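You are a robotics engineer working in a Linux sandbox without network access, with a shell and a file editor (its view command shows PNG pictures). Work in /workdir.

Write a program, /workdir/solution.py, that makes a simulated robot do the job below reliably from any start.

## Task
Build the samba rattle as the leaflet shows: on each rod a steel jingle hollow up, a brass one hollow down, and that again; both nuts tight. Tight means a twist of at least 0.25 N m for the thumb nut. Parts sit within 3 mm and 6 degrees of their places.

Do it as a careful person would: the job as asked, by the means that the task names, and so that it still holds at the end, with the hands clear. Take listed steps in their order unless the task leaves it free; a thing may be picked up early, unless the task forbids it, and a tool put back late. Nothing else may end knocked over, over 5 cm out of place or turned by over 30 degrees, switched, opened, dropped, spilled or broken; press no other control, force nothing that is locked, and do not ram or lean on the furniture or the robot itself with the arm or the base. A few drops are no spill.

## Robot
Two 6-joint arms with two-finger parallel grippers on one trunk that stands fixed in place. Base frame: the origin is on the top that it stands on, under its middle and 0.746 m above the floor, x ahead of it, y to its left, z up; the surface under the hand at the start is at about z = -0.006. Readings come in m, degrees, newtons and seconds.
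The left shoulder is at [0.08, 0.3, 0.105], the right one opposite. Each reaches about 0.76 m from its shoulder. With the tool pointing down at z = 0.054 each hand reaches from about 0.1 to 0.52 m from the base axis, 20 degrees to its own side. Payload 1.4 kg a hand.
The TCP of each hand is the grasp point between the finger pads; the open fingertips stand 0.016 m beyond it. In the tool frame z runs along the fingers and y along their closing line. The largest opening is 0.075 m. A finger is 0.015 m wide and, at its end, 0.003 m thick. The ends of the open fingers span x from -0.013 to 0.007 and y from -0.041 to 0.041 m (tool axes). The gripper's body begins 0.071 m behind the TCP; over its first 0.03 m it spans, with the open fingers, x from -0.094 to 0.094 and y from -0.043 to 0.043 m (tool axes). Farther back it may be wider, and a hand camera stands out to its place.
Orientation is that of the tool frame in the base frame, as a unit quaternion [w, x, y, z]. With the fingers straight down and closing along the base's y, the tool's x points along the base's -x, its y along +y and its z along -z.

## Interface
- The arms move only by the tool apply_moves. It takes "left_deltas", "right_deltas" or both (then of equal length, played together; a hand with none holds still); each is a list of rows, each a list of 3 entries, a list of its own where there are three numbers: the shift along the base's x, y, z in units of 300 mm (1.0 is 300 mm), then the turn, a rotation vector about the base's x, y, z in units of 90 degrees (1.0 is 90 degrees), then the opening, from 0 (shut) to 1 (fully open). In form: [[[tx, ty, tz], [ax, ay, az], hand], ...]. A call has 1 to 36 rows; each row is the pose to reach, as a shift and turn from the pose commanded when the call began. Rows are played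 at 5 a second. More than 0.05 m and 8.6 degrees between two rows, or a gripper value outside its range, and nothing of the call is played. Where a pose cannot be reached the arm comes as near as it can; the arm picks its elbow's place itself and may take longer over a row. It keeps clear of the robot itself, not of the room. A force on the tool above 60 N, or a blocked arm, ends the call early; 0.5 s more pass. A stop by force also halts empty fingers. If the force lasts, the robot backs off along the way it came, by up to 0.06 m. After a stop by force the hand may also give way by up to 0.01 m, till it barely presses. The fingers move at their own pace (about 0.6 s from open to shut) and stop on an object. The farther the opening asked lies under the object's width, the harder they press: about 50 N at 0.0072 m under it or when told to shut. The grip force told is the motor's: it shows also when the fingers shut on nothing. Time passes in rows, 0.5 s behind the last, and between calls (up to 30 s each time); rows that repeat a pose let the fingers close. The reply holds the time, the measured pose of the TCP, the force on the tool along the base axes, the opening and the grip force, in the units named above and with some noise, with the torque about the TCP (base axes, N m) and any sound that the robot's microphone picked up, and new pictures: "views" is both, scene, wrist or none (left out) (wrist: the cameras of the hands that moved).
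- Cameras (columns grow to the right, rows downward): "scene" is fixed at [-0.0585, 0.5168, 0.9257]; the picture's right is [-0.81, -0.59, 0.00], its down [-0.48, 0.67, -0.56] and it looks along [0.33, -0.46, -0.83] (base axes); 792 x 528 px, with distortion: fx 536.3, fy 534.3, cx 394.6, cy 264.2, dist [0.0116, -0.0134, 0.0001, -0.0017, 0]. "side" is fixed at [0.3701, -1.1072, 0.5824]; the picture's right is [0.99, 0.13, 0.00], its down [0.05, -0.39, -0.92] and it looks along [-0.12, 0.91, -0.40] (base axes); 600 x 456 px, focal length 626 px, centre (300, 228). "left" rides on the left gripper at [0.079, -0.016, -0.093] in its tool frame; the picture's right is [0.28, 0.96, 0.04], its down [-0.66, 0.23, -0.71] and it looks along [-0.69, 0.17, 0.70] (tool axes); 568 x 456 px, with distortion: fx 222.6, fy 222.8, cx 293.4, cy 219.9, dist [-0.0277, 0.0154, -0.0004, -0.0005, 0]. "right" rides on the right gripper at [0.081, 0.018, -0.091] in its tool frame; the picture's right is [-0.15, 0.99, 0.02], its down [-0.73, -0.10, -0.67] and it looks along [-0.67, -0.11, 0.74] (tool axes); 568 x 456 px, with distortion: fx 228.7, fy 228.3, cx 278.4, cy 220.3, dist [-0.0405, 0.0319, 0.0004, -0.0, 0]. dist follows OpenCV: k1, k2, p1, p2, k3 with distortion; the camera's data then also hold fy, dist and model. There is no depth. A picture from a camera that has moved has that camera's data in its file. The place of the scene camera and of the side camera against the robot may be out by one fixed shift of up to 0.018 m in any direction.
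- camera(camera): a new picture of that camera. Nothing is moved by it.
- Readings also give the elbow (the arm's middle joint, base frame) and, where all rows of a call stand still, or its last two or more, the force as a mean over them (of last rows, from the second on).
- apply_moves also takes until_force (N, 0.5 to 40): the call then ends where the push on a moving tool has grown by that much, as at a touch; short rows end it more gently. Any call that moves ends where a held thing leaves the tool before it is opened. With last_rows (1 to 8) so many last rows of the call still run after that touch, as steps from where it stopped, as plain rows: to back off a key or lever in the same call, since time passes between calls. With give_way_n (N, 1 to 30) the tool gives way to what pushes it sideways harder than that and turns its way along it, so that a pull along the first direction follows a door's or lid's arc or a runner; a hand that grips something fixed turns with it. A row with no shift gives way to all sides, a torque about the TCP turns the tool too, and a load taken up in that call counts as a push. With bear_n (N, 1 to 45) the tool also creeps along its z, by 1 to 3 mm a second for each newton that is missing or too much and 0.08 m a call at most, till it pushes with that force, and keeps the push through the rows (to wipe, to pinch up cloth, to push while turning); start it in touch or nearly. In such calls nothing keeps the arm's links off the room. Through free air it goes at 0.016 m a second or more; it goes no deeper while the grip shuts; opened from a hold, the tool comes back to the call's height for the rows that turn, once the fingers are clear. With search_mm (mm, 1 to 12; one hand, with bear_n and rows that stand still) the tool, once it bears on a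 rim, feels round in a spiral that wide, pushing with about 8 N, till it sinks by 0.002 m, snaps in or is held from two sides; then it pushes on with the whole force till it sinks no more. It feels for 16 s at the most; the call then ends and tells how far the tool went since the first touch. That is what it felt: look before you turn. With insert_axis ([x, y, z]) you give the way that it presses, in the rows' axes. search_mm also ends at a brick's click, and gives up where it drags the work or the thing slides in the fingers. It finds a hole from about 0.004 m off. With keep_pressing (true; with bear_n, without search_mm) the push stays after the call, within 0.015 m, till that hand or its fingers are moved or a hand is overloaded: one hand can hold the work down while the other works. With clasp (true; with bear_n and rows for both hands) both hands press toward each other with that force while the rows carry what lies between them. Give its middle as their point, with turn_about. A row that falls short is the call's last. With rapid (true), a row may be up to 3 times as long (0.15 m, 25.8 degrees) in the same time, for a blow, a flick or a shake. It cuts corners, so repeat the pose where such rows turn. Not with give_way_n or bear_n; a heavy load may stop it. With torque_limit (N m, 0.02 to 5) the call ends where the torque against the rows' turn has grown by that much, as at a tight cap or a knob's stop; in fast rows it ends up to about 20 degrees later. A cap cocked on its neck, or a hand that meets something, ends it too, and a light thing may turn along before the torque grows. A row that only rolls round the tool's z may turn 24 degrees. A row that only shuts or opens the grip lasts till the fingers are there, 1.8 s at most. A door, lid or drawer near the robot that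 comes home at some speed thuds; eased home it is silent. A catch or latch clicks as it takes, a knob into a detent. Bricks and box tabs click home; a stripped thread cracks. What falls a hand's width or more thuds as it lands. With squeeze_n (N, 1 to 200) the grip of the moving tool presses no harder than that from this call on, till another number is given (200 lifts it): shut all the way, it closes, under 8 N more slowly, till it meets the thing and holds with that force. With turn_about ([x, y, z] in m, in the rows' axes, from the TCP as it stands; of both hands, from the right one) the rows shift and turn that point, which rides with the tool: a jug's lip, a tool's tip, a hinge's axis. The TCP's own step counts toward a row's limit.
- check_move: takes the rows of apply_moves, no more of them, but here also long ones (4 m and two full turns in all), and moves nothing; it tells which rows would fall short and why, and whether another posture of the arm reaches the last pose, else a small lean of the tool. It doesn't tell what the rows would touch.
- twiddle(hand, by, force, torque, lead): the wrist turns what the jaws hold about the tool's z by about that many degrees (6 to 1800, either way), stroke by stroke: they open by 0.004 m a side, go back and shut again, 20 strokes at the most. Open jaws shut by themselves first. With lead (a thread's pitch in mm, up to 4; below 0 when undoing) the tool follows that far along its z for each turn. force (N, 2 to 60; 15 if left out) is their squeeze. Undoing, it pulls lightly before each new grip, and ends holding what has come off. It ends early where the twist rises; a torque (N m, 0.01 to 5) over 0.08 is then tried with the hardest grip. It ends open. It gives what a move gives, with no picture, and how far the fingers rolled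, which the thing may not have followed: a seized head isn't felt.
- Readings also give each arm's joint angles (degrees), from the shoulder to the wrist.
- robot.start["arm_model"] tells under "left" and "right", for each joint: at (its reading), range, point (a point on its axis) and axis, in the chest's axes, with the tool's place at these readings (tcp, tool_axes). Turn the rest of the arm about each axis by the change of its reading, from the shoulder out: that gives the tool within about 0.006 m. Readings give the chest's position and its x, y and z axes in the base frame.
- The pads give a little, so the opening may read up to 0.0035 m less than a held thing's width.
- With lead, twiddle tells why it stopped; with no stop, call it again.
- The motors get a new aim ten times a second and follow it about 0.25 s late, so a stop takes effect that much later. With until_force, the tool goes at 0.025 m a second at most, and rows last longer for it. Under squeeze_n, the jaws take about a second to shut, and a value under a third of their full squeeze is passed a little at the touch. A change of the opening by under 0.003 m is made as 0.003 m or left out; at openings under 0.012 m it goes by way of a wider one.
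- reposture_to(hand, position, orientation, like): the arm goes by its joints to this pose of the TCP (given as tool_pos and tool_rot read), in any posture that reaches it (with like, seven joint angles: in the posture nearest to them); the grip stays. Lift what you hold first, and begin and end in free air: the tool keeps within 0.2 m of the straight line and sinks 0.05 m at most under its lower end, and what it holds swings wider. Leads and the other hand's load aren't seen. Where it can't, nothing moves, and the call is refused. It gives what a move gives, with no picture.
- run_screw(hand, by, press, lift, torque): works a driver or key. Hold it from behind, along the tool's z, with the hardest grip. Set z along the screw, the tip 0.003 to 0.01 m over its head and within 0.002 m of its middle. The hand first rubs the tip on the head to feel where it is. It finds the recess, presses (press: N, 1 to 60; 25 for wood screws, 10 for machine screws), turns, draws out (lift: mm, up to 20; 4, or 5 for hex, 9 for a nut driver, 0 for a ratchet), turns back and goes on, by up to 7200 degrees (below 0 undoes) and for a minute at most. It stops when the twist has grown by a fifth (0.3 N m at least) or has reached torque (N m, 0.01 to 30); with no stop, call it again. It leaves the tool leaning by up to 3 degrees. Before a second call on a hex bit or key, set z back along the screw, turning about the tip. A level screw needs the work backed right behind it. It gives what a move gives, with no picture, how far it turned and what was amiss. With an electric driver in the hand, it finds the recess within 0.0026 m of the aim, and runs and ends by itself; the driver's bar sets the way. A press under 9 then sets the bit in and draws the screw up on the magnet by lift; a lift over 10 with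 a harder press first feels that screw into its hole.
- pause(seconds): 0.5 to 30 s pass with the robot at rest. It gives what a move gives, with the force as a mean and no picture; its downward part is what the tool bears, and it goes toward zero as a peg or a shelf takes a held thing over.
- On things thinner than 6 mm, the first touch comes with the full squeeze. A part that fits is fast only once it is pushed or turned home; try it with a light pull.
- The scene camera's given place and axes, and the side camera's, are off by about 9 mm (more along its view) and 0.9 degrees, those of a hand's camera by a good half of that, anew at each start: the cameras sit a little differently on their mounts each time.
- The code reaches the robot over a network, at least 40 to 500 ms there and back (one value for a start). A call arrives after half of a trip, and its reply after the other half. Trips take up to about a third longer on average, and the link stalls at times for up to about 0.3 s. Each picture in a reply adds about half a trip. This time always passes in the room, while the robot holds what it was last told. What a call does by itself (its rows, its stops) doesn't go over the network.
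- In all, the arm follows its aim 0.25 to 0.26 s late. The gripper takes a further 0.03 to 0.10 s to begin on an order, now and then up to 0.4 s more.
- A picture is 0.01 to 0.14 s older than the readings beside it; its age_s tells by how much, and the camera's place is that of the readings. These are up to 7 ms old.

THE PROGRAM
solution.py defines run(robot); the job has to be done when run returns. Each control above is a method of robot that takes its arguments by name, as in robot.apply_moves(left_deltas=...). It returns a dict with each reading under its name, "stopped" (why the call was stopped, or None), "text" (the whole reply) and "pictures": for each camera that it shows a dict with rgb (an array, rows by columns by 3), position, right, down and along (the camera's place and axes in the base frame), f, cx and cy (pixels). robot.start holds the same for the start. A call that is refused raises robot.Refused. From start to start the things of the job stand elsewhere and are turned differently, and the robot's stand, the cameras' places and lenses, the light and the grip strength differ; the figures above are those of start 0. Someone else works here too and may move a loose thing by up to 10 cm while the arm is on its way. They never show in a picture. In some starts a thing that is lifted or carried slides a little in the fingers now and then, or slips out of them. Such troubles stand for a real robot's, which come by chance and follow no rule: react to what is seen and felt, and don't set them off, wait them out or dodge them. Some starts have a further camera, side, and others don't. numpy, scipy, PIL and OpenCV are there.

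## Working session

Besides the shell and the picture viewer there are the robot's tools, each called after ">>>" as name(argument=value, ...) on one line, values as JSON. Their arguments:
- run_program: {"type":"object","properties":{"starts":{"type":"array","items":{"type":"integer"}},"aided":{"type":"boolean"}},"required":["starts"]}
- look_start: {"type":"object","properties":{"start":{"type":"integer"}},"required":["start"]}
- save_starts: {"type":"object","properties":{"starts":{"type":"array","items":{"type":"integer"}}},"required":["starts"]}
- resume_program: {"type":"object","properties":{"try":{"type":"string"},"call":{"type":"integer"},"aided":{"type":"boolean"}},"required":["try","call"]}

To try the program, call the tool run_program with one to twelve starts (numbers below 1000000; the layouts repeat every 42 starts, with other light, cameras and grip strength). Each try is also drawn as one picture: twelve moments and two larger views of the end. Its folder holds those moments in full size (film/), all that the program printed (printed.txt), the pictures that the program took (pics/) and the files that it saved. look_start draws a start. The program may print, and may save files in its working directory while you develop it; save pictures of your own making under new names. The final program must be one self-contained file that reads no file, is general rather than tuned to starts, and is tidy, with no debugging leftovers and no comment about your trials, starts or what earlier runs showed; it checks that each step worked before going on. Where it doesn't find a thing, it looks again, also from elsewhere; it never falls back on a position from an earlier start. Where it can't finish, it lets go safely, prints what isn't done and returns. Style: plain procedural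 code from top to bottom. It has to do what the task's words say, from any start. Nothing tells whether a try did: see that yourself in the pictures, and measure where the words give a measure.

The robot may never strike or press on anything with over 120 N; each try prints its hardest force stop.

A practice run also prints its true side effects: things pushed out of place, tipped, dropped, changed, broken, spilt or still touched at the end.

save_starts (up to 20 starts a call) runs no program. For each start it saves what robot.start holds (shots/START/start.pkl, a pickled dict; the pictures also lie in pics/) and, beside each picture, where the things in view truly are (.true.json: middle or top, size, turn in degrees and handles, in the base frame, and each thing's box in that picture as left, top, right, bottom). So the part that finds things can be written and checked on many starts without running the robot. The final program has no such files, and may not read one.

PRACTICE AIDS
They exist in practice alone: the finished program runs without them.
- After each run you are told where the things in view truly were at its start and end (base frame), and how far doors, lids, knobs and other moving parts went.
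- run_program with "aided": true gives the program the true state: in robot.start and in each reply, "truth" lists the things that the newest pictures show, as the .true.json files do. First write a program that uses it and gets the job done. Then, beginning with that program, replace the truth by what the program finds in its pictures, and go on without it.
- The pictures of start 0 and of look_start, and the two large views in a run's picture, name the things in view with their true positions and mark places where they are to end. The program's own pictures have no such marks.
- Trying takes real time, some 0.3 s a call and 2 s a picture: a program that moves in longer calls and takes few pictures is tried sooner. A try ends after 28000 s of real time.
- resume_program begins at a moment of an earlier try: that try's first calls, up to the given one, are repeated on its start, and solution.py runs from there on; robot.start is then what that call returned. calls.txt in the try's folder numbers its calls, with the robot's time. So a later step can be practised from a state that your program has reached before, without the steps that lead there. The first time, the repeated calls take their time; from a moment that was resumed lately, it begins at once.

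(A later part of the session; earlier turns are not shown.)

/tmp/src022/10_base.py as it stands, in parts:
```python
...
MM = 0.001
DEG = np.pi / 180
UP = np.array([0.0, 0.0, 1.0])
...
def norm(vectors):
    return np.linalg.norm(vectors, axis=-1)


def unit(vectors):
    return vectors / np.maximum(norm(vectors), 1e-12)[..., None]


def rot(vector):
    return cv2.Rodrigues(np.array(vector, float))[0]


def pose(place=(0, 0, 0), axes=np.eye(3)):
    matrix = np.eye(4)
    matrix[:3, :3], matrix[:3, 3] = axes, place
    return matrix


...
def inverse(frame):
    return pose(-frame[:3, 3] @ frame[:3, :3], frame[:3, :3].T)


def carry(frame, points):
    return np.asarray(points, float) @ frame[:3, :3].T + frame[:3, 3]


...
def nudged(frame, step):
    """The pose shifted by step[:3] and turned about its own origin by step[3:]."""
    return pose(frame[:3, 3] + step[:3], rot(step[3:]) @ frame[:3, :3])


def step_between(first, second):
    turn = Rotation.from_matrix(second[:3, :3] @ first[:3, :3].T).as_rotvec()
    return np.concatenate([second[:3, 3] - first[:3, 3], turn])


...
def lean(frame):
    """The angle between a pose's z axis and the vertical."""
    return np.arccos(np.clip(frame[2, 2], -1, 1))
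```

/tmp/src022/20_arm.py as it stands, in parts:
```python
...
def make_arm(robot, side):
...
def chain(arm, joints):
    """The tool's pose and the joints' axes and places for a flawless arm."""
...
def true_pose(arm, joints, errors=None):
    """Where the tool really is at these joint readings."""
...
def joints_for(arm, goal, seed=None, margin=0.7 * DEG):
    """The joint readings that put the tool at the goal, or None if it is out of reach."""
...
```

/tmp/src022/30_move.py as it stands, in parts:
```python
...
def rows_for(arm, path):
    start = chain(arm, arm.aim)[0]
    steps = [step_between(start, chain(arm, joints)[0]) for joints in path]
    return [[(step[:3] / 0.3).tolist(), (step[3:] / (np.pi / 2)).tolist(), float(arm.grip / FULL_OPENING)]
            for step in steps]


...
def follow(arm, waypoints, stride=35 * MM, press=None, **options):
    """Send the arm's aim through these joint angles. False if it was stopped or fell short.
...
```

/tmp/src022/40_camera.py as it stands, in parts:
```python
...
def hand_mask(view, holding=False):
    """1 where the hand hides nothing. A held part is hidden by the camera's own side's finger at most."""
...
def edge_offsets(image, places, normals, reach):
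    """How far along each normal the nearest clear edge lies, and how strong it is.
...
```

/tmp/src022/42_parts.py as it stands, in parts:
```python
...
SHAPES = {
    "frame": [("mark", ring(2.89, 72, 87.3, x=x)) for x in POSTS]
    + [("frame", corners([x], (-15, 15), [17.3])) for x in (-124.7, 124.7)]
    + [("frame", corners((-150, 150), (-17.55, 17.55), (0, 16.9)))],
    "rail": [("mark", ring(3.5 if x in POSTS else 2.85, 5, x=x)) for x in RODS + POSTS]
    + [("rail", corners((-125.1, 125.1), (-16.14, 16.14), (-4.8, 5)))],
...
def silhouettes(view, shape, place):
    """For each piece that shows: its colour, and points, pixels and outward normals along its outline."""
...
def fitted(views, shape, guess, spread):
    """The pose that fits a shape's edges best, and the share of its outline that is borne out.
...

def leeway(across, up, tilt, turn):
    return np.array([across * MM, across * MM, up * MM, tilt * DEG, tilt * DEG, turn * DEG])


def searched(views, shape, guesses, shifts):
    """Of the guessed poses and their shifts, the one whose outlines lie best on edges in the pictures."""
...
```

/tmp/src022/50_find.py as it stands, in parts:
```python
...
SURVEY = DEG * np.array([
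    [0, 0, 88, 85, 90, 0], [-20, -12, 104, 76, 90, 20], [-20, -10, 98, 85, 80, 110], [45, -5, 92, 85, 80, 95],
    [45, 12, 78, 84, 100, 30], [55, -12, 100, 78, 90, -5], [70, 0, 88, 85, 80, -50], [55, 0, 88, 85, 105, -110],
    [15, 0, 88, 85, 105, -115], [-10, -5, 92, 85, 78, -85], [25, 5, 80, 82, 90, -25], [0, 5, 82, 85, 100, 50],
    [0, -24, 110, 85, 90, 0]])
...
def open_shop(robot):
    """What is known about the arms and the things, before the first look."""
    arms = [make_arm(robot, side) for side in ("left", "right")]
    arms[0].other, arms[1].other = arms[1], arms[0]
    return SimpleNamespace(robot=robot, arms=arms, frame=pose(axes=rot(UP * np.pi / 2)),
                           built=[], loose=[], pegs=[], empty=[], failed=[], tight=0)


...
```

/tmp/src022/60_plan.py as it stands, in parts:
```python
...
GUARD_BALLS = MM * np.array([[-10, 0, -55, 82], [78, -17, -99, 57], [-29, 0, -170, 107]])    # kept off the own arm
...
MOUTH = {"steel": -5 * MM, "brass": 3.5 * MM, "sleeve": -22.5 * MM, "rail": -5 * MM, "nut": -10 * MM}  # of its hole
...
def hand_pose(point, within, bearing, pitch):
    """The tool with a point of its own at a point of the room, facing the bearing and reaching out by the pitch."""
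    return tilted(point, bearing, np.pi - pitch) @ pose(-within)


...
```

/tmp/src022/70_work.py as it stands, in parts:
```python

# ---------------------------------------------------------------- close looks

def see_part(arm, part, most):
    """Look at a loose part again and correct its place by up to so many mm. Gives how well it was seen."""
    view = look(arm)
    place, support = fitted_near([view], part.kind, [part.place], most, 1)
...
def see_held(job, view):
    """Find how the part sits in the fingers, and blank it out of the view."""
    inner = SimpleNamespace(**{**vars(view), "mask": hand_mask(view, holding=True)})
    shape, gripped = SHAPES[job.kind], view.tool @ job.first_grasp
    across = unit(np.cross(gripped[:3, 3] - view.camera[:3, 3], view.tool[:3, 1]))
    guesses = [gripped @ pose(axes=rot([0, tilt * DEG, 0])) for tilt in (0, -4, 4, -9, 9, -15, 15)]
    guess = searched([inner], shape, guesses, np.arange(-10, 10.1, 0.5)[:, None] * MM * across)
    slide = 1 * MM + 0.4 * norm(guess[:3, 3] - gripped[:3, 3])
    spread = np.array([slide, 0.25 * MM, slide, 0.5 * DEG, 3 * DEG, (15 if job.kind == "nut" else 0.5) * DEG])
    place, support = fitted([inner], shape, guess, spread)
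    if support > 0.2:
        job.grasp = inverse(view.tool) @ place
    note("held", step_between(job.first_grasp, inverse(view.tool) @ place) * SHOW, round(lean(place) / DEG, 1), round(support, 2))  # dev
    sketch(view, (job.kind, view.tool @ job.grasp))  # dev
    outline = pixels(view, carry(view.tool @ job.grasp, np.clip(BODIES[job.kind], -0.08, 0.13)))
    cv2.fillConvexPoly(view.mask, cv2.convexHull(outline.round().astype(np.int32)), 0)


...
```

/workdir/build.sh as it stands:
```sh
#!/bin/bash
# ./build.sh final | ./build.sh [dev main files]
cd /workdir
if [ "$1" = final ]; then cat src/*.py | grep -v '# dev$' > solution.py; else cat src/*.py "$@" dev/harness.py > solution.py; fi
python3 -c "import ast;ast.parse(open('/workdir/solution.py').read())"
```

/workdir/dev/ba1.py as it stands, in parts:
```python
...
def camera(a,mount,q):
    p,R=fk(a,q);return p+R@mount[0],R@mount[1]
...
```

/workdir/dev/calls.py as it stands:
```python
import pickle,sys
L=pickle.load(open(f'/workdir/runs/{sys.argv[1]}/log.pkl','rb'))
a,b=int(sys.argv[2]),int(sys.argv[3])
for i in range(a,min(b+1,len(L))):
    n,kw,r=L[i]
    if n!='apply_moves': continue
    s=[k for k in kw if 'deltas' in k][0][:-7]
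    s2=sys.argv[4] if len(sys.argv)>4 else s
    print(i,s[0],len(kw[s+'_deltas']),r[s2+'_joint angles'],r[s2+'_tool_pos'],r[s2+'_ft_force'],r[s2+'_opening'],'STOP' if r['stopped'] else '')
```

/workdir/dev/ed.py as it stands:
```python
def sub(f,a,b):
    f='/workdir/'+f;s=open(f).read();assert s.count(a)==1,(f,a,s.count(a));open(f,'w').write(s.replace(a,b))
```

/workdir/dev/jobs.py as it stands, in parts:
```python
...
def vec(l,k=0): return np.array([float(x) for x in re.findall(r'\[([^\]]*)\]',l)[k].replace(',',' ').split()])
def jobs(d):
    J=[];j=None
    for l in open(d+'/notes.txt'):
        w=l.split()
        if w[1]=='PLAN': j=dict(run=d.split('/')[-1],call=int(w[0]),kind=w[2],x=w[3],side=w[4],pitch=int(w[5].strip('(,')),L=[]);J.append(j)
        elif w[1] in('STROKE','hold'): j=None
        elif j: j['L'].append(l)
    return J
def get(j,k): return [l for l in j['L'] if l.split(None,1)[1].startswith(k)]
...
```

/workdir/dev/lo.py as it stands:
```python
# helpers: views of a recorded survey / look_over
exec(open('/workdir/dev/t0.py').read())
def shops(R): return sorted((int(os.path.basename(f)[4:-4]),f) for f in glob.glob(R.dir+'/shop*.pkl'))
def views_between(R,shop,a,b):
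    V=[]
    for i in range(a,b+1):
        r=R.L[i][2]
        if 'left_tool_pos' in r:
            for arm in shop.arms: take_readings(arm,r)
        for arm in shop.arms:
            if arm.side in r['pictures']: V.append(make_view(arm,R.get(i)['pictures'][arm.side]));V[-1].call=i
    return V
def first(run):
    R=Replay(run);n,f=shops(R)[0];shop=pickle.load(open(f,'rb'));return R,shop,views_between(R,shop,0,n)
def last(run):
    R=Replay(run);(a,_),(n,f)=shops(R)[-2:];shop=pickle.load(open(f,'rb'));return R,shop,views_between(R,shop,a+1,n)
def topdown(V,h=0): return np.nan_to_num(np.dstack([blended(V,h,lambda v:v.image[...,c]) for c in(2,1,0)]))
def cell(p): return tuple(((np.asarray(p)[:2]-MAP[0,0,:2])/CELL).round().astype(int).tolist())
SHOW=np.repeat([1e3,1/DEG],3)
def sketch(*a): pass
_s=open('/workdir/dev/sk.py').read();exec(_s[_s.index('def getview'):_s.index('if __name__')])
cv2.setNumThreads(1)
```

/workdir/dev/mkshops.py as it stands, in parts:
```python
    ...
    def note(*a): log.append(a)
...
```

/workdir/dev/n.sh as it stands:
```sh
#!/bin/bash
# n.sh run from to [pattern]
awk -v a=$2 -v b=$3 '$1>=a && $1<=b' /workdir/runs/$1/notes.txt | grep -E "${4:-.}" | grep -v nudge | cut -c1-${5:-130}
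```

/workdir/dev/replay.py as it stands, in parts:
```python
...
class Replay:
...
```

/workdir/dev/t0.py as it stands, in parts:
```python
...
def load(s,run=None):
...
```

View /tmp/a.png

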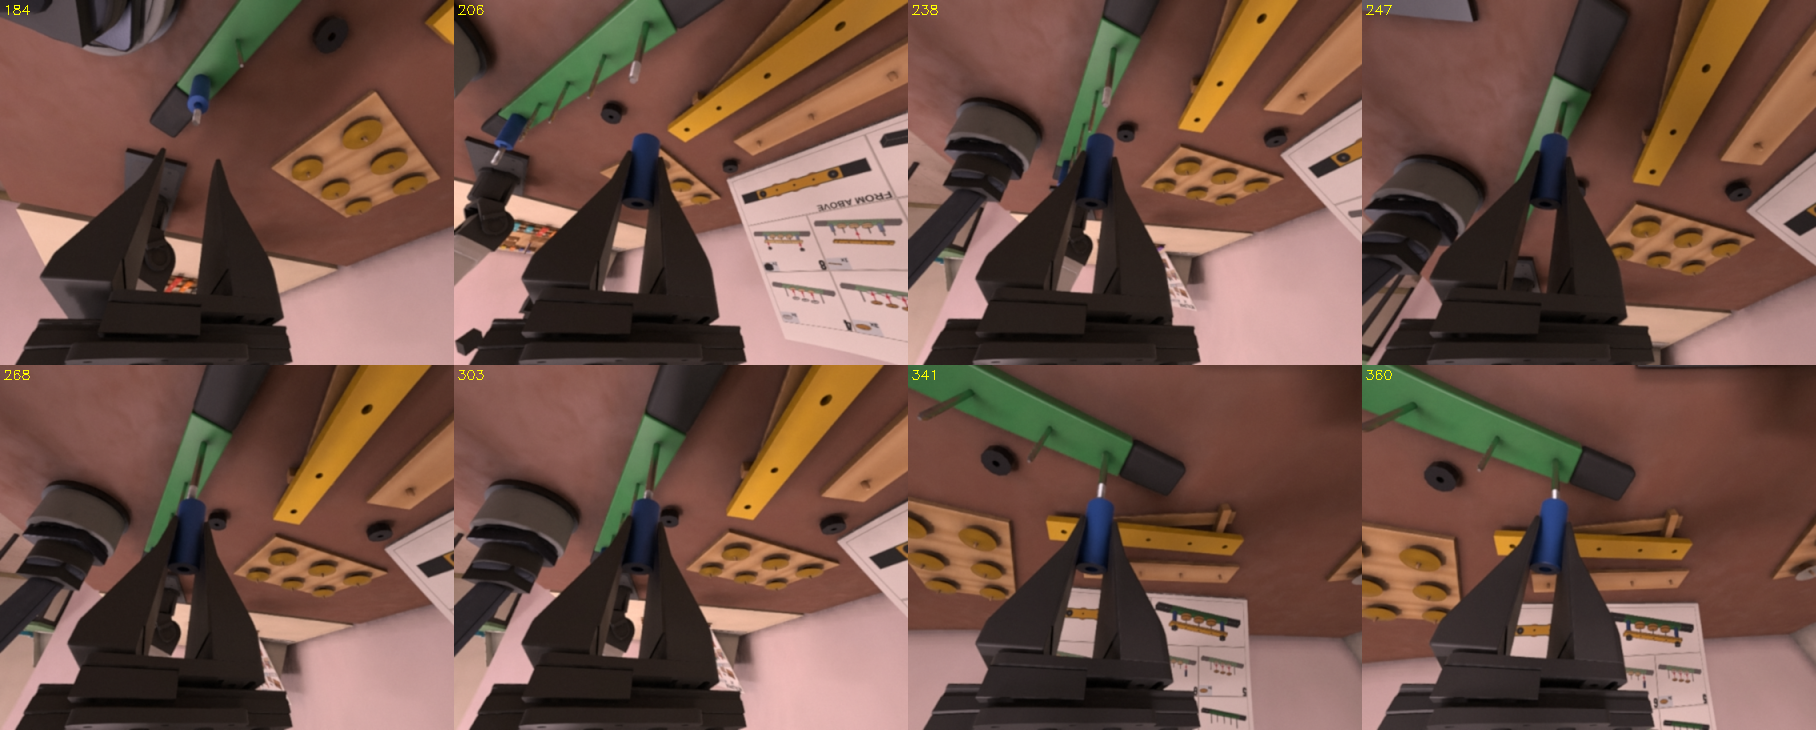

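```bash
cd /workdir && python3 dev/calls.py 023_start29 243 251 | cut -c1-200; python3 dev/calls.py 023_start29 283 291 | cut -c1-200; dev/n.sh 023_start29 238 304 "held"; dev/n.sh 023_start29 340 421 "sunk|down|on pin";  dev/n.sh 023_start29 131 184 "sunk|down|on pin|frame" | tail -22
```

```text
243 l 3 [60.2, -7.6, 0.0, 114.9, 74.9, 88.7, -48.1] [0.184, 0.1425, 0.1114] [-0.6, 0.0, 0.3] 0.016 
244 l 2 [60.1, -7.7, 0.0, 114.9, 74.8, 89.0, -48.1] [0.1846, 0.1427, 0.1113] [0.8, -1.3, 0.5] 0.016 
246 l 6 [60.3, -4.0, 0.0, 113.6, 75.7, 89.1, -47.9] [0.1857, 0.1404, 0.1058] [-1.1, 1.4, 9.2] 0.016 
248 l 6 [60.4, -5.7, 0.0, 113.7, 75.6, 88.9, -47.9] [0.1851, 0.1401, 0.1104] [-0.1, -0.4, -0.7] 0.016 
249 l 5 [51.0, -18.1, 0.0, 120.8, 69.4, 77.5, -55.6] [0.1847, 0.1449, 0.1156] [0.7, -1.2, 1.0] 0.016 
251 l 3 [50.5, -18.8, 0.0, 123.0, 67.5, 77.5, -56.1] [0.1856, 0.147, 0.1073] [0.5, -1.9, 1.2] 0.016 
283 l 3 [51.1, -8.0, 0.0, 116.3, 74.2, 76.7, -55.2] [0.1825, 0.1431, 0.104] [-0.4, 1.0, -1.5] 0.016 
284 l 3 [51.1, -7.5, 0.0, 115.5, 74.4, 76.6, -55.1] [0.1841, 0.1409, 0.1053] [-0.5, 1.9, -0.9] 0.016 
285 l 6 [51.2, -3.9, 0.0, 113.7, 75.5, 76.9, -55.0] [0.1862, 0.1384, 0.101] [1.2, 0.2, 8.5] 0.016 
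287 l 6 [51.2, -5.6, 0.0, 113.9, 75.4, 76.7, -55.1] [0.1861, 0.1387, 0.1058] [-0.1, 0.8, -1.2] 0.016 
288 l 4 [52.0, -18.1, 0.0, 121.3, 68.6, 77.8, -54.8] [0.183, 0.1424, 0.1132] [1.2, -1.1, 0.8] 0.016 
290 l 3 [51.6, -18.4, 0.0, 123.0, 67.2, 77.6, -55.1] [0.1833, 0.1438, 0.1068] [0.4, -2.0, 0.3] 0.016 
291 l 3 [51.5, -18.6, 0.0, 123.1, 67.2, 78.2, -55.2] [0.1848, 0.1454, 0.1071] [-0.6, 0.6, 0.3] 0.016 
238 held [  1.28   0.18   2.    -0.37 -13.86  -0.08] 15.0 0.76
240 held [-1.4   0.08  1.83 -0.38 -2.63  0.08] 10.9 0.6
242 held [-1.49  0.07  1.92 -0.41 -2.62  0.08] 12.1 0.61
245 held [-1.44  0.06  1.85 -0.41 -2.66  0.09] 12.1 0.62
247 held [-1.5   0.05  1.87 -0.35 -2.8   0.07] 14.6 0.63
250 held [  2.08  -0.15   1.11   0.14 -15.46  -0.18] 15.7 0.68
259 held [  2.39  -0.05   0.82  -0.08 -15.48  -0.13] 14.5 0.65
268 held [  2.43  -0.09   0.81   0.02 -15.4   -0.15] 14.3 0.6
277 held [-1.5   0.08  1.89 -0.39 -2.56  0.08] 8.5 0.62
286 held [-1.55  0.07  1.93 -0.47 -2.63  0.11] 11.4 0.63
289 held [  1.95  -0.     1.27  -0.04 -15.09  -0.15] 15.4 0.68
292 held [-0.2   0.05  0.15 -0.39 -4.02  0.09] 4.2 0.5
296 held [-0.54 -0.04  0.61 -0.23 -3.57  0.03] 3.9 0.4
303 held [-0.45  0.03  0.48 -0.24 -3.71  0.04] 3.6 0.52
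364 sunk [-0.15  0.11  4.41] [-0.5, 1.3, 7.6]
394 sunk [5.4  0.11 6.18] [-0.9, 2.7, 3.8]
395 down [ 6.74 -0.52 11.54] [-1.3, 1.8, 24.4]
397 down [ 6.41  0.29 11.83] [-2.5, 1.2, 24.2]
399 down [ 6.14  0.41 11.78] [-2.6, 1.2, 25.1]
401 down [ 6.78  1.42 11.86] [-3.3, 0.5, 24.7]
403 down [ 6.64  1.15 11.86] [-1.7, 0.1, 25.5]
405 down [ 5.25  0.86 11.86] [-1.9, 0.6, 23.6]
407 down [ 5.79  0.67 11.85] [-1.6, 0.6, 24.5]
409 down [ 6.37  1.18 11.78] [-1.4, 1.7, 24.9]
411 down [ 6.23  1.23 11.71] [-2.3, -0.3, 24.2]
413 down [ 6.37  1.04 11.97] [-0.3, 2.4, 23.6]
415 down [ 5.95  1.73 11.94] [-2.4, -0.5, 23.9]
417 down [ 5.58  1.85 11.84] [-0.8, 0.3, 24.0]
421 on pin [ 0.79  0.1  -0.98  0.25  0.33  0.  ] 0.8
131 frame [ -64.01 -372.68   -0.78    0.14   -0.18   70.22] 0.67
143 frame [-1.16  0.07 -0.62  0.08 -0.23 -0.06] 0.83
145 frame [-0.54 -0.28 -0.72  0.03 -0.13 -0.11] 0.82
150 frame [-0.42  0.23 -1.09  0.02 -0.03 -0.  ] 0.79
155 frame [ 0.36 -0.18 -0.67  0.04 -0.14 -0.  ] 0.8
157 frame [ 0.24  1.75 -0.42  0.15 -0.14 -0.05] 0.74
157 sunk [-0.9   0.02 12.6 ] [0.9, 1.0, 0.1]
158 down [ 0.23  1.56 16.85] [0.5, -3.6, 14.6]
160 down [ 0.76  2.1  17.01] [0.0, -3.8, 13.8]
162 down [ 0.41  3.39 17.04] [0.9, -5.2, 14.3]
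164 down [ 0.42  3.06 17.18] [0.1, -3.2, 13.6]
166 down [ 0.36  3.38 17.07] [0.1, -2.2, 13.6]
168 down [ 0.08  3.49 17.25] [-0.3, -1.1, 13.7]
170 down [ 0.23  2.83 17.11] [1.3, -2.8, 14.8]
172 down [ 0.22  3.76 17.01] [1.3, -4.0, 13.7]
174 down [-0.29  1.93 16.91] [0.0, -3.4, 14.8]
176 down [ 0.97  2.13 17.02] [0.8, -4.0, 14.2]
178 down [ 0.07  3.06 16.98] [-0.2, -3.1, 14.1]
180 down [ 0.32  0.36 17.14] [0.8, -2.0, 14.0]
184 frame [-2.18  1.88  0.24 -0.17 -0.02  0.9 ] 0.44
184 on pin [-0.06  0.01 -0.26 -0.09 -0.68  0.01] 0.79
```

```bash
cd /workdir && dev/n.sh 023_start29 131 160 "held"; python3 dev/sk.py 023_start29 5 3 190,140,300,290 145 238 240 250 292
```

```text
143 held [ 1.33  0.18  0.48 -0.13 -6.07  0.03] 5.8 0.56
145 held [ 0.38  0.1  -0.48 -0.03 -0.86 -0.01] 4.9 0.59
150 held [ 0.04  0.12 -0.02  0.05 -0.65 -0.  ] 5.4 0.56
155 held [ 0.46  0.11 -0.57  0.04 -0.85 -0.01] 5.2 0.54
157 held [ 1.84  0.01  1.06 -0.01 -7.92  0.03] 0.6 0.61
```

View /tmp/a.png

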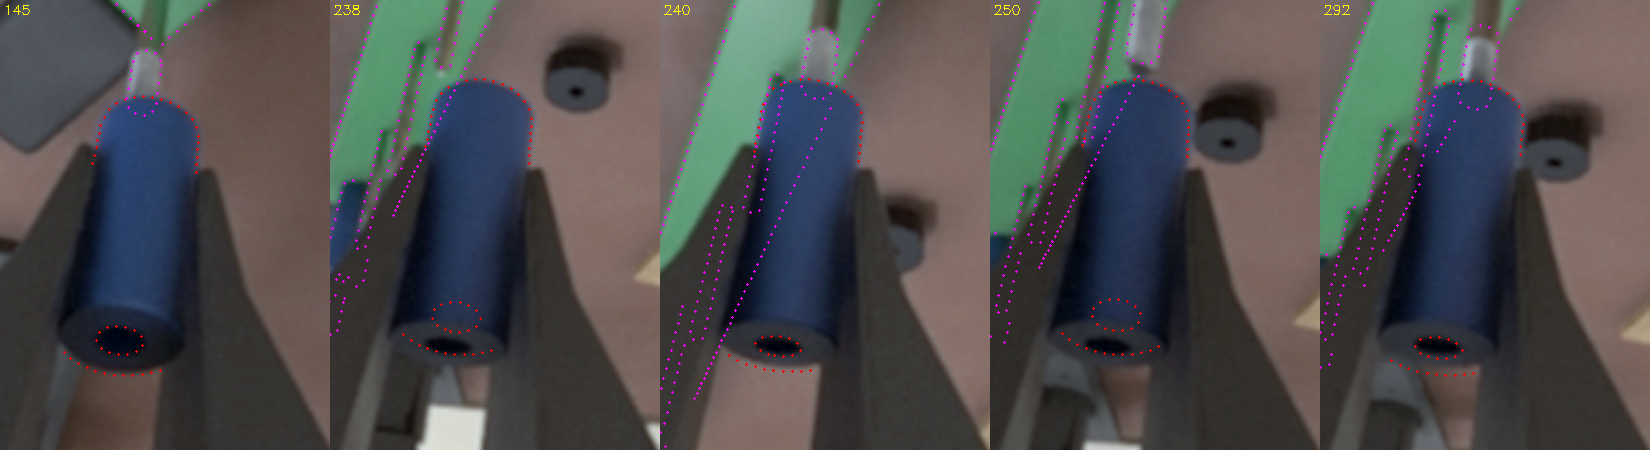

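```bash
cd /workdir && cat > /tmp/sl.py <<'E'
import sys;sys.path.insert(0,'dev');from jobs import *
for d in sorted(glob.glob('runs/01[4-9]*')+glob.glob('runs/02*')):
    try: J=jobs(d)
    except FileNotFoundError: continue
    for j in J:
        h=get(j,'held')
        if not h: continue
        H=np.array([np.r_[vec(l)[[0,2,4]],float(l.split()[-1])] for l in h])
        if np.abs(H[:,2]).max()>6 or np.abs(H[:,:2]).max()>4:
            k=[0]+[i for i in range(1,len(H)) if np.abs(H[i]-H[i-1])[:3].max()>3]
            print(d[5:],j['call'],j['kind'],j['pitch'],len(H),*[f'{i}:'+','.join(f'{v:.0f}' for v in H[i,:3])+f'/{H[i,3]:.1f}' for i in k[:5]])
E
python3 /tmp/sl.py
```

```text
015_start0 139 brass 12 20 0:-2,5,9/0.6 2:-2,2,-0/0.6 3:-0,3,9/0.7 4:-1,1,0/0.5
015_start1 144 brass 6 5 0:-2,1,3/0.9
015_start2 238 brass 18 14 0:-4,2,0/0.6 2:-8,10,4/0.5 3:-4,2,-0/0.5 8:-6,7,6/0.6 9:-3,0,1/0.6
015_start2 460 brass 18 5 0:-2,1,-0/0.6 2:-4,5,9/0.6 3:-6,8,7/0.6 4:-2,4,10/0.5
015_start3 628 sleeve 18 21 0:-4,4,10/0.6 4:-3,2,5/0.6 7:-5,6,8/0.7 8:-3,3,6/0.6 9:-4,3,11/0.6
015_start4 447 brass 30 61 0:-4,8,4/0.5 1:-3,9,0/0.4 3:-4,10,0/0.5 16:-6,13,-2/0.3 18:-3,7,-3/0.4
015_start5 55 steel 0 4 0:-0,-0,1/0.5 3:-3,5,0/0.6
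015_start5 183 brass 18 61 0:-0,-0,0/0.8 5:-1,0,12/0.4 6:-0,1,16/0.6 7:-3,4,25/0.6 8:-4,5,29/0.4
015_start5 695 steel 0 4 0:-0,-0,1/0.5 3:0,2,8/0.5
015_start5 727 steel 0 6 0:-0,-2,2/0.4 2:-2,3,8/0.5 4:-1,-2,0/0.5
015_start5 784 steel 0 11 0:-0,-1,1/0.3 8:1,-5,-5/0.5 9:0,-2,1/0.3
015_start5 1018 sleeve 12 11 0:-5,4,-6/0.6 1:-5,1,1/0.6 3:-6,6,-4/0.8 6:-12,10,9/0.5
015_start5 1204 nut 0 10 0:-0,-1,4/0.9 2:-0,-1,3/0.8 4:-1,-0,3/0.9 6:-1,0,2/0.9
016_start0 134 brass 12 7 0:0,2,9/0.6 1:-1,-0,0/0.5
016_start0 208 brass 24 6 0:1,2,6/0.5
016_start0 419 brass 24 9 0:0,2,7/0.5
016_start0 684 nut 0 12 0:-0,0,-1/0.9 11:-1,1,-8/0.8
016_start10 206 brass 12 17 0:-5,-0,1/0.9
016_start10 277 steel 6 11 0:0,-0,1/0.8 4:-0,-0,-4/0.8
016_start14 213 brass 18 5 0:-1,0,6/0.7
016_start25 55 steel 0 4 0:1,2,9/0.6 1:1,-1,1/0.5
016_start30 224 brass 12 6 0:-1,1,0/0.9 2:-0,0,6/0.7 5:-0,3,12/0.4
016_start30 800 nut 0 17 0:-3,-1,10/0.4 4:-2,-2,12/0.5 5:-4,1,5/0.5 8:-2,-1,11/0.5 9:-3,-0,5/0.4
016_start4 198 brass 24 6 0:-0,4,6/0.5
016_start4 249 steel 0 6 0:0,-1,2/0.4 2:0,4,13/0.5 3:0,-0,1/0.8
016_start4 382 brass 12 6 0:-0,-0,2/0.9 2:-0,-0,8/0.6
016_start7 201 brass 18 16 0:-0,0,7/0.6 12:-3,1,1/0.6 13:-1,0,7/0.6
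016_start8 219 brass 18 6 0:-1,4,7/0.5 2:-1,1,-0/0.6 5:-1,2,6/0.6
016_start8 344 brass 0 5 0:0,-0,0/0.9 2:-0,-1,17/0.6
016_start8 528 brass 18 11 0:-1,2,6/0.6 7:-1,0,-1/0.5 8:-0,1,5/0.5
016_start8 717 nut 36 6 0:-1,0,0/0.9 2:0,3,13/0.7 3:-1,1,0/0.9
019_start9 92 sleeve 24 11 0:-1,0,6/0.7 1:1,0,10/0.8
023_start19 219 nut -18 15 0:0,3,-0/0.9 5:-0,3,9/0.8 7:0,3,-1/0.9 8:0,3,4/0.9 9:1,3,-1/0.9
023_start19 427 nut -42 5 0:0,0,8/0.6 1:-0,1,3/0.8 4:-0,1,9/0.9
023_start22 81 sleeve -60 28 0:-0,6,10/0.6 24:-0,1,0/0.9
023_start23 269 nut -42 5 0:0,-0,1/0.7 2:0,0,7/0.8 3:0,-0,3/0.8 4:1,0,11/0.8
023_start29 131 sleeve 6 5 0:1,0,-6/0.6 1:0,-0,-1/0.6 4:2,1,-8/0.6
023_start29 184 sleeve 18 26 0:-0,1,-5/0.6 1:1,2,-14/0.8 2:-1,2,-3/0.6 6:2,1,-15/0.7 9:-2,2,-3/0.6
023_start29 522 nut -12 11 0:-1,0,6/0.9
023_start30 188 nut -54 6 0:0,-0,0/0.9 5:-0,2,11/0.8
```

```bash
cd /workdir && sed -n '/def getview/,/if __name__/p' dev/sk.py && cat > dev/held_data.py <<'E'
exec(open('/workdir/dev/lo.py').read())
import jobs as JB
out=[]
for d in sorted(glob.glob('runs/016*')+glob.glob('runs/019*')+glob.glob('runs/023*')+glob.glob('runs/015_start[234]')):
    try: R=Replay(d[5:]);shop=pickle.load(open(shops(R)[0][1],'rb'));J=JB.jobs(d)
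    except Exception as e: print(d,e);continue
    for j in J:
        V=[]
        for l in JB.get(j,'held')[:6]:
            c=int(l.split()[0]);side,cam,tool,opening,joints,things=R.L[c][2]['sketch']
            if float(l.split()[-1])<=0.2: continue
            g=inverse(tool)@things[0][1];fg=nudged(g,-JB.vec(l)/SHOW)
            arm=shop.arms[side=='right'];arm=SimpleNamespace(side=side,mirror=arm.mirror,mount=arm.mount,balance=arm.balance)
            V.append((R.L[c][2]['pictures'][side],arm,cam,tool,opening,c))
        if len(V)>2: out.append((d[5:],j['call'],j['kind'],j['pitch'],fg,V))
pickle.dump(out,open('dev/cache/held.pkl','wb'));print(Counter(o[2] for o in out))
E
python3 dev/held_data.py
```

```text
def getview(R,i,shop):
    side,cam,tool,op,q,things=R.L[i][2]['sketch'];arm=shop.arms[side=='right'];arm.opening=op;arm.joints=q;arm.play=0
    v=make_view(arm,R.get(i)['pictures'][side]);v.camera,v.tool=cam,tool;return v,things
def getshop(R): return pickle.load(open(sorted(glob.glob(R.dir+'/shop*.pkl'),key=lambda f:(len(f),f))[0],'rb'))
def draw(v,things,sc,crop=None,gamma=0.75):
    im=cv2.resize((255*(bgr(v)/255)**gamma).astype(np.uint8),None,fx=sc,fy=sc,interpolation=cv2.INTER_CUBIC if sc>1 else cv2.INTER_AREA)
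    m=v.mask;v.mask=hand_mask(v,True)
    for k,p in things:
        for c,_,uv,_ in silhouettes(v,SHAPES[k] if isinstance(k,str) else assembly(k),p): dots(im,uv,(0,0,255) if isinstance(k,str) and k!='frame' else (255,0,255),sc)
    v.mask=m
    if crop is not None: c=[int(x*sc) for x in crop];im=im[c[1]:c[3],c[0]:c[2]]
    return im
if __name__=='__main__':
Counter({'steel': 69, 'brass': 67, 'sleeve': 40, 'nut': 35, 'rail': 20})
```

```bash
cd /workdir && cat > dev/held_eval.py <<'E'
exec(open('/workdir/dev/lo.py').read())
D=pickle.load(open('dev/cache/held.pkl','rb'))
def mk(p,arm,cam,tool,opening,c):
    v=SimpleNamespace(arm=arm,opening=opening,likeness={},image=cv2.imread(p['file'])[...,::-1].astype(np.float32)*arm.balance,
      lens=np.array([[p["f"],0,p["cx"]],[0,p.get("fy",p["f"]),p["cy"]],[0,0,1]]),distortion=np.array(p["dist"],float),camera=cam,tool=tool)
    v.mask=hand_mask(v,True);return v
def score(view,shape,place):
    tot=np.zeros(6)
    for colour,points,places,normals in silhouettes(view,shape,place):
        offsets,strength=edge_offsets(view.image,places,normals,2);clear=strength>(4 if colour=='nut' else 8)
        near=clear*np.exp(-0.5*(offsets/0.5)**2)
        if colour=='mark': tot[:2]+=near.sum(),len(near)
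        else: tot[2:4]+=near.sum(),len(near)
    return tot
if __name__=='__main__':
  out=[]
  for run,call,kind,pitch,fg,V in D[int(sys.argv[1])::2]:
    if kind=='rail': continue
    for args in V[:4]:
        view=mk(*args);shape=SHAPES[kind];gripped=view.tool@fg;row=[]
        across = unit(np.cross(gripped[:3, 3] - view.camera[:3, 3], view.tool[:3, 1]))
        for tilt in (-16,-8,0,8,16):
            guess=searched([view],shape,[gripped@pose(axes=rot([0,tilt*DEG,0]))],np.arange(-10,10.1,0.5)[:,None]*MM*across)
            slide = 1 * MM + 0.4 * norm(guess[:3, 3] - gripped[:3, 3])
            spread = np.array([slide, 0.25 * MM, slide, 0.5 * DEG, 1.5 * DEG, (15 if kind == "nut" else 0.5) * DEG])
            place,support=fitted([view],shape,guess,spread);g=inverse(view.tool)@place
            row.append(np.r_[(step_between(fg,g)*SHOW)[[0,2,4]],support,score(view,shape,place)[:4],(carry(inverse(fg)@g,[0,0,MOUTH[kind]])-[0,0,MOUTH[kind]])/MM])
        out.append((run,call,kind,pitch,args[-1],np.array(row)))
  pickle.dump(out,open(f'/tmp/he{sys.argv[1]}.pkl','wb'))
E
(python3 dev/held_eval.py 0 &) ; time python3 dev/held_eval.py 1; sleep 10; cat > /tmp/an.py <<'E'
import pickle,numpy as np
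np.set_printoptions(precision=2,suppress=True,linewidth=200)
O=sum([pickle.load(open(f'/tmp/he{i}.pkl','rb')) for i in(0,1)],[])
for kind in('steel','brass','sleeve','nut'):
    A=np.array([o[5] for o in O if o[2]==kind]);print(kind,len(A),'tilt0 fit: tilt pct',np.percentile(A[:,2,2],[1,10,50,90,99]),'support',np.percentile(A[:,2,3],[1,10,50]))
    for name,S in(('support',A[...,3]),('all',(A[...,4]+A[...,6])/(A[...,5]+A[...,7]+4)),('mix',0.5*A[...,3]+0.5*A[...,4]/(A[...,5]+3))):
        far=np.abs(A[...,2]-A[:,2:3,2])>5
        d=(np.where(far,S,-1).max(1)-S[:,2])[far.any(1)];print('   ',name,len(d),np.percentile(d,[10,25,50,75,90,97,99,100]))
E
python3 /tmp/an.py
```

```text
steel 276 tilt0 fit: tilt pct [-0.4   0.09  0.66  1.43  1.78] support [0.33 0.48 0.75]
    support 276 [-0.43 -0.38 -0.26 -0.05  0.02  0.05  0.09  0.2 ]
    all 276 [-0.44 -0.4  -0.35 -0.31 -0.26 -0.21 -0.19 -0.06]
    mix 276 [-0.4  -0.35 -0.28 -0.16 -0.11 -0.07 -0.05 -0.02]
brass 268 tilt0 fit: tilt pct [-1.41 -0.32  0.64  1.51  3.65] support [0.31 0.51 0.84]
    support 268 [-0.51 -0.47 -0.38 -0.2  -0.01  0.09  0.18  0.29]
    all 268 [-0.46 -0.41 -0.35 -0.26 -0.17 -0.04  0.    0.33]
    mix 268 [-0.42 -0.36 -0.28 -0.16 -0.09 -0.05  0.17  0.45]
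sleeve 160 tilt0 fit: tilt pct [-1.56 -0.92 -0.23  0.31  0.92] support [0.55 0.59 0.83]
    support 160 [-0.32 -0.29 -0.22  0.02  0.09  0.12  0.14  0.16]
    all 160 [-0.27 -0.25 -0.2  -0.13 -0.05  0.04  0.08  0.09]
    mix 160 [-0.24 -0.22 -0.17 -0.11 -0.03  0.04  0.17  0.2 ]
nut 140 tilt0 fit: tilt pct [-1.8  -0.56  0.11  0.82  1.16] support [0.37 0.77 0.87]
    support 140 [-0.44 -0.27 -0.14 -0.    0.01  0.04  0.11  0.12]
    all 140 [-0.48 -0.41 -0.34 -0.18 -0.04  0.05  0.07  0.09]
    mix 140 [-0.43 -0.37 -0.3  -0.16 -0.02  0.03  0.07  0.15]
real	0m39.150s
user	0m37.790s
sys	0m0.187s
```

```bash
cd /workdir && python3 - <<'E'
exec(open('dev/ed.py').read())
sub('src/42_parts.py','''def leeway(''','''def on_edges(view, shape, place):
    """The share of a shape's outlines and marks that lies right on edges, whatever their colours."""
    hits = [np.zeros(4)]
    for colour, _, places, normals in silhouettes(view, shape, place):
        offsets, strength = edge_offsets(view.image, places, normals, 2)
        hits.append((strength > (4 if colour == "nut" else 8)) * np.exp(-2 * offsets ** 2))
    return np.concatenate(hits).mean()


def leeway(''')
s=open('src/70_work.py').read()
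a=s.index('    guesses = [gripped @ pose(');b=s.index('    note("held"')
s=s[:a]+'''    guesses = [(0, gripped)]
    for tilt in (0, -8, 8, -16, 16):
        tipped = gripped @ pose(axes=rot([0, tilt * DEG, 0]))
        guesses.append((0.13 if tilt else 0.03, searched([inner], shape, [tipped], SLIDES[:, None] * across)))
    best = 0.15
    for doubt, guess in guesses:
        slide = 1 * MM + 0.4 * norm(guess[:3, 3] - gripped[:3, 3])
        spread = np.array([slide, 0.25 * MM, slide, 0.5 * DEG, 2 * DEG, (15 if job.kind == "nut" else 0.5) * DEG])
        place, support = fitted([inner], shape, guess, spread)
        worth = on_edges(inner, shape, place) - doubt
        if support > 0.2 and worth > best:
            best, job.grasp = worth, inverse(view.tool) @ place
'''+s[b:]
s=s.replace('''step_between(job.first_grasp, inverse(view.tool) @ place) * SHOW, round(lean(place) / DEG, 1), round(support, 2))''','''step_between(job.first_grasp, job.grasp) * SHOW, round(lean(view.tool @ job.grasp) / DEG, 1), round(best, 2))''')
s=s.replace('''# ---------------------------------------------------------------- close looks
''','''# ---------------------------------------------------------------- close looks

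SLIDES = np.arange(-10, 10.1, 0.5) * MM    # how far a part may have slid in the fingers

''')
open('src/70_work.py','w').write(s)
E
cat > dev/held_eval2.py <<'E'
__name__='x';exec(open('/workdir/dev/held_eval.py').read())
out=[];rng=np.random.default_rng(1)
for run,call,kind,pitch,fg,V in D[int(sys.argv[1])::2]:
    rows=[]
    for args in V[:4]:
        row=[]
        for off in (np.zeros(6),np.r_[rng.normal(0,3*MM),0,rng.normal(0,3*MM),0,0,0],np.r_[rng.normal(0,2*MM),0,rng.normal(0,2*MM),0,rng.choice([-1,1])*rng.uniform(7,17)*DEG,0]):
            job=SimpleNamespace(kind=kind,first_grasp=nudged(fg,off));job.grasp=job.first_grasp;see_held(job,mk(*args))
            row.append(np.r_[(carry(inverse(fg)@job.grasp,[0,0,MOUTH[kind]])-[0,0,MOUTH[kind]])/MM,step_between(fg,job.grasp)[4]/DEG])
        rows.append(row)
    out.append((run,call,kind,pitch,np.array(rows)))
pickle.dump(out,open(f'/tmp/he{sys.argv[1]}.pkl','wb'))
E
(python3 dev/held_eval2.py 0 &) ; time python3 dev/held_eval2.py 1; sleep 15; cat > /tmp/an.py <<'E'
import pickle,numpy as np
np.set_printoptions(precision=1,suppress=True,linewidth=200)
O=sum([pickle.load(open(f'/tmp/he{i}.pkl','rb')) for i in(0,1)],[])
for kind in('steel','brass','sleeve','nut','rail'):
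    A=np.vstack([o[4]-np.median(o[4][:,0],0) for o in O if o[2]==kind]);B=np.vstack([o[4][:,0] for o in O if o[2]==kind])
    print(kind,'tilt>4:',(np.abs(B[:,3])>4).mean().round(3),*[f'| x{np.percentile(np.abs(A[:,k,0]),[50,90,98])} t{np.percentile(np.abs(A[:,k,3]),[50,90,98])}' for k in range(3)])
for o in O:
    if np.abs(o[4][:,0,3]).max()>4: print(o[:4],o[4][:,0,3],o[4][:,0,0])
E
python3 /tmp/an.py
```

```text
steel tilt>4: 0.0 | x[0.1 0.3 0.4] t[0.1 0.7 1. ] | x[0.3 1.1 2.8] t[0.4 1.1 1.4] | x[0.3 1.  1.6] t[0.4 1.  1.9]
brass tilt>4: 0.03 | x[0.1 0.5 1. ] t[0.1 0.8 2.7] | x[0.5 1.4 2.5] t[0.4 1.4 3.3] | x[0.4 1.3 2.5] t[0.4 2.1 8.6]
sleeve tilt>4: 0.0 | x[0.  0.2 0.3] t[0.  0.2 0.3] | x[0.2 0.8 3. ] t[0.2 1.1 2.8] | x[0.2 1.1 3.8] t[ 0.4  4.7 15.1]
nut tilt>4: 0.007 | x[0.  0.2 0.3] t[0.1 0.6 1.9] | x[0.3 1.7 4.3] t[0.4 1.5 2. ] | x[0.6 1.7 2.8] t[ 1.2  4.1 11.8]
rail tilt>4: 0.0 | x[0.  0.1 0.2] t[0.  0.1 0.2] | x[0.2 2.1 5.6] t[0.  0.3 0.8] | x[0.1 5.3 6.1] t[0.  0.7 1. ]
('016_start30', 224, 'brass', 12) [0.2 0.5 5.3 5.5] [0.9 0.2 1.  0.9]
('016_start4', 382, 'brass', 12) [1.7 1.  5.7 5.8] [0.2 0.9 0.6 0.5]
('016_start8', 344, 'brass', 0) [ 0.2  0.3 17.3 17. ] [-0.2 -0.3  1.4  1.5]
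('015_start2', 460, 'brass', 18) [1.  0.7 4.1 4.3] [3.  2.4 1.1 1.2]
('016_start30', 800, 'nut', 0) [ 1.1 -7.8  1.2  1.8] [4.3 4.8 4.5 4.1]
real	2m41.434s
user	2m40.190s
sys	0m0.211s
```

```bash
cd /workdir && cat > dev/m_probe.py <<'E'


def run(robot):
    shop=open_shop(robot);arm=shop.arms[0];rng=np.random.default_rng(int(robot.start['left_tool_pos'][2]*1e5));out=[]
    def chk(j): return robot.check_move(left_deltas=rows_for(arm,np.linspace(arm.aim,j,9)[1:]))['text']
    for real,row in((75,75),(75,20),(20,75),(45,45)):
        arm.grip=real*MM;follow(arm,[SURVEY[0]]*5);arm.grip=row*MM;res=[]
        for j in DEG*np.array([[-50,-9,127,86,77,7],[47,-36,142,68,90,64],[45,-8,134,86,116,-31]]):
            tool=true_pose(arm,j);inward=unit((arm.points[0]-tool[:3,3])*[1,1,0])
            res.append(''.join('X' if 'short' in chk(joints_for(arm,pose(inward*d*MM)@tool,j,margin=-1)) else '.' for d in range(-9,22,3)))
        print(real,row,res)
    while len(out)<900:
        r,turn,pitch,z,b=rng.uniform([0.07,-1.9,-1.15,0.005,-1.6],[0.19,1.9,0.6,0.15,1.6])
        tool=hand_pose(arm.points[0]*[1,1,0]+rot(UP*b)@[r,0,z],UP*0.01,turn+b,pitch);j=joints_for(arm,tool,margin=2*DEG)
        if j is None or not 0.0<strain(arm,j)<18: continue
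        try: t=chk(j)
        except robot.Refused as e: continue
        out.append((r,turn,pitch,z,j,t))
    _pk.dump(out,open('probe.pkl','wb'))
GUARD_BALLS[:,3]+=0.0
_strain=strain
def strain(arm,j):
    GUARD_BALLS[:,3]+=0.012;a=_strain(arm,j);GUARD_BALLS[:,3]-=0.012
    return a and _strain(arm,j)+1e-3
E
./build.sh dev/m_probe.py
```

```text
(no output)
```

>>> run_program(starts=[1])

```text
start 1: the program ran to its end; ended at 186 s after 1036 calls; force stops 0; side effects: none; picture: runs/024_start1/film.png
truly, at the start (base frame, m): rattle frame middle [0.335, 0.052, 0.043], turned -80.0 degrees; steel jingle middle [0.272, 0.379, 0.021], turned 99.0 degrees; steel jingle middle [0.339, 0.419, 0.021], turned 122.0 degrees; steel jingle middle [0.406, 0.459, 0.021], turned 111.0 degrees; steel jingle middle [0.312, 0.31, 0.021], turned -66.0 degrees; steel jingle middle [0.381, 0.35, 0.021], turned -70.0 degrees; steel jingle middle [0.447, 0.391, 0.021], turned -56.0 degrees; brass jingle middle [0.233, -0.228, 0.02], turned -73.0 degrees; brass jingle middle [0.31, -0.212, 0.02], turned -101.0 degrees; brass jingle middle [0.386, -0.194, 0.02], turned 91.0 degrees; brass jingle middle [0.251, -0.306, 0.02], turned 120.0 degrees; brass jingle middle [0.327, -0.289, 0.02], turned -82.0 degrees; brass jingle middle [0.404, -0.273, 0.02], turned -91.0 degrees; top rail middle [0.231, 0.057, 0.018], turned 98.0 degrees; spacer sleeve middle [0.229, -0.115, 0.021], turned -116.0 degrees; spacer sleeve middle [0.433, -0.376, 0.021], turned 26.0 degrees
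truly, at the end (base frame, m): rattle frame middle [0.335, 0.052, 0.043], turned -80.0 degrees; steel jingle middle [0.272, 0.379, 0.021], turned 99.0 degrees; steel jingle middle [0.339, 0.419, 0.021], turned 122.0 degrees; steel jingle middle [0.406, 0.459, 0.021], turned 111.0 degrees; steel jingle middle [0.312, 0.31, 0.021], turned -66.0 degrees; steel jingle middle [0.381, 0.35, 0.021], turned -70.0 degrees; steel jingle middle [0.447, 0.391, 0.021], turned -56.0 degrees; brass jingle middle [0.233, -0.228, 0.02], turned -73.0 degrees; brass jingle middle [0.31, -0.212, 0.02], turned -101.0 degrees; brass jingle middle [0.386, -0.194, 0.02], turned 91.0 degrees; brass jingle middle [0.251, -0.306, 0.02], turned 120.0 degrees; brass jingle middle [0.327, -0.289, 0.02], turned -82.0 degrees; brass jingle middle [0.404, -0.273, 0.02], turned -91.0 degrees; top rail middle [0.231, 0.057, 0.018], turned 98.0 degrees; spacer sleeve middle [0.229, -0.115, 0.021], turned -116.0 degrees; spacer sleeve middle [0.433, -0.376, 0.021], turned 26.0 degrees
75 75 ['.....XXXXXX', '..XXXXXXXXX', '....XXXXXXX']
75 20 ['.....XXXXXX', '..XXXXXXXXX', '....XXXXXXX']
20 75 ['.........XX', '..........X', '..........X']
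45 45 ['.......XXXX', '......XXXXX', '.........XX']
cpu 10
```

```bash
cd /workdir && cat > /tmp/pr2.py <<'E'
exec(open('/workdir/dev/lo.py').read())
from scipy.optimize import minimize
np.set_printoptions(precision=0,suppress=True,linewidth=200)
D=sum([pickle.load(open(f'runs/{s}/probe.pkl','rb')) for s in('022_start0','022_start1','024_start1')],[])
arm=make_arm(Replay('022_start0'),'left');bad=np.array(['short' in d[5] for d in D]);J=np.array([d[4] for d in D]);K=[]
def links(j):
    t,_,(base,sh,el,*_)=chain(arm,j);return carry(inverse(t),np.vstack([np.linspace(base*[1,1,0],sh,10),np.linspace(sh,el,20)]))/MM
K=np.array([links(j) for j in J])
def room(x,K=K):
    B=x[1:].reshape(-1,4);B=np.vstack([B,B[2:]*[1,-1,1,1]]);return (norm(K[:,:,None]-B[:,:3])-B[:,3]-(np.arange(30)<10)[:,None]*x[0]).min(1)
def f(x): r=-3*np.log(np.exp(-room(x)/3).sum(1))/2.5;return 2*np.logaddexp(0,r[bad]).sum()+np.logaddexp(0,-r[~bad]).sum()
print(len(D),bad.sum())
for x0 in([9,78,-17,-99,57,-29,0,-170,107,-20,25,-60,65,0,25,0,50],[9,78,-17,-99,57,-29,0,-170,107,-20,35,-55,55,0,25,5,45,-70,40,-75,55]):
  x=minimize(f,np.array(x0,float),method='L-BFGS-B',options=dict(maxiter=80)).x;R=room(x);r=R.min(1)
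  print(x[0],*x[1:].reshape(-1,4),round(f(x)),np.sort(r[bad])[::-1][:14],(r[~bad]<0).sum(),np.sort(r[~bad])[:10],np.bincount(R[bad].argmin(1)))
  print(room(x,np.array([links(j) for j in DEG*np.array([[-50,-9,127,86,77,7],[47,-36,142,68,90,64],[45,-8,134,86,116,-31]])])).min(1))
E
python3 /tmp/pr2.py
```

```text
1420 479
2.1664257396495388 [  74.  -14. -174.   93.] [ -34.    0. -176.   98.] [-15.  45. -77.  67.] [ 28.  48. -20.  32.] 1052 [26. 24. 23. 23. 22. 22. 22. 21. 21. 21. 20. 18. 16. 16.] 161 [-19. -18. -18. -17. -17. -16. -16. -15. -13. -13.] [199   2  97  67  95  19]
[12.  2. 10.]
5.511762462934441 [  76.  -15. -172.   90.] [ -31.    0. -171.  104.] [ 11.  59. -62.  42.] [ 1. 26.  2. 51.] [ -64.   55. -102.   69.] 1011 [29. 25. 25. 24. 23. 23. 22. 21. 19. 18. 17. 17. 17. 17.] 146 [-17. -15. -14. -12. -11. -11. -11. -11. -10. -10.] [180   6 107  49  13  84  23  17]
[7. 1. 9.]
```

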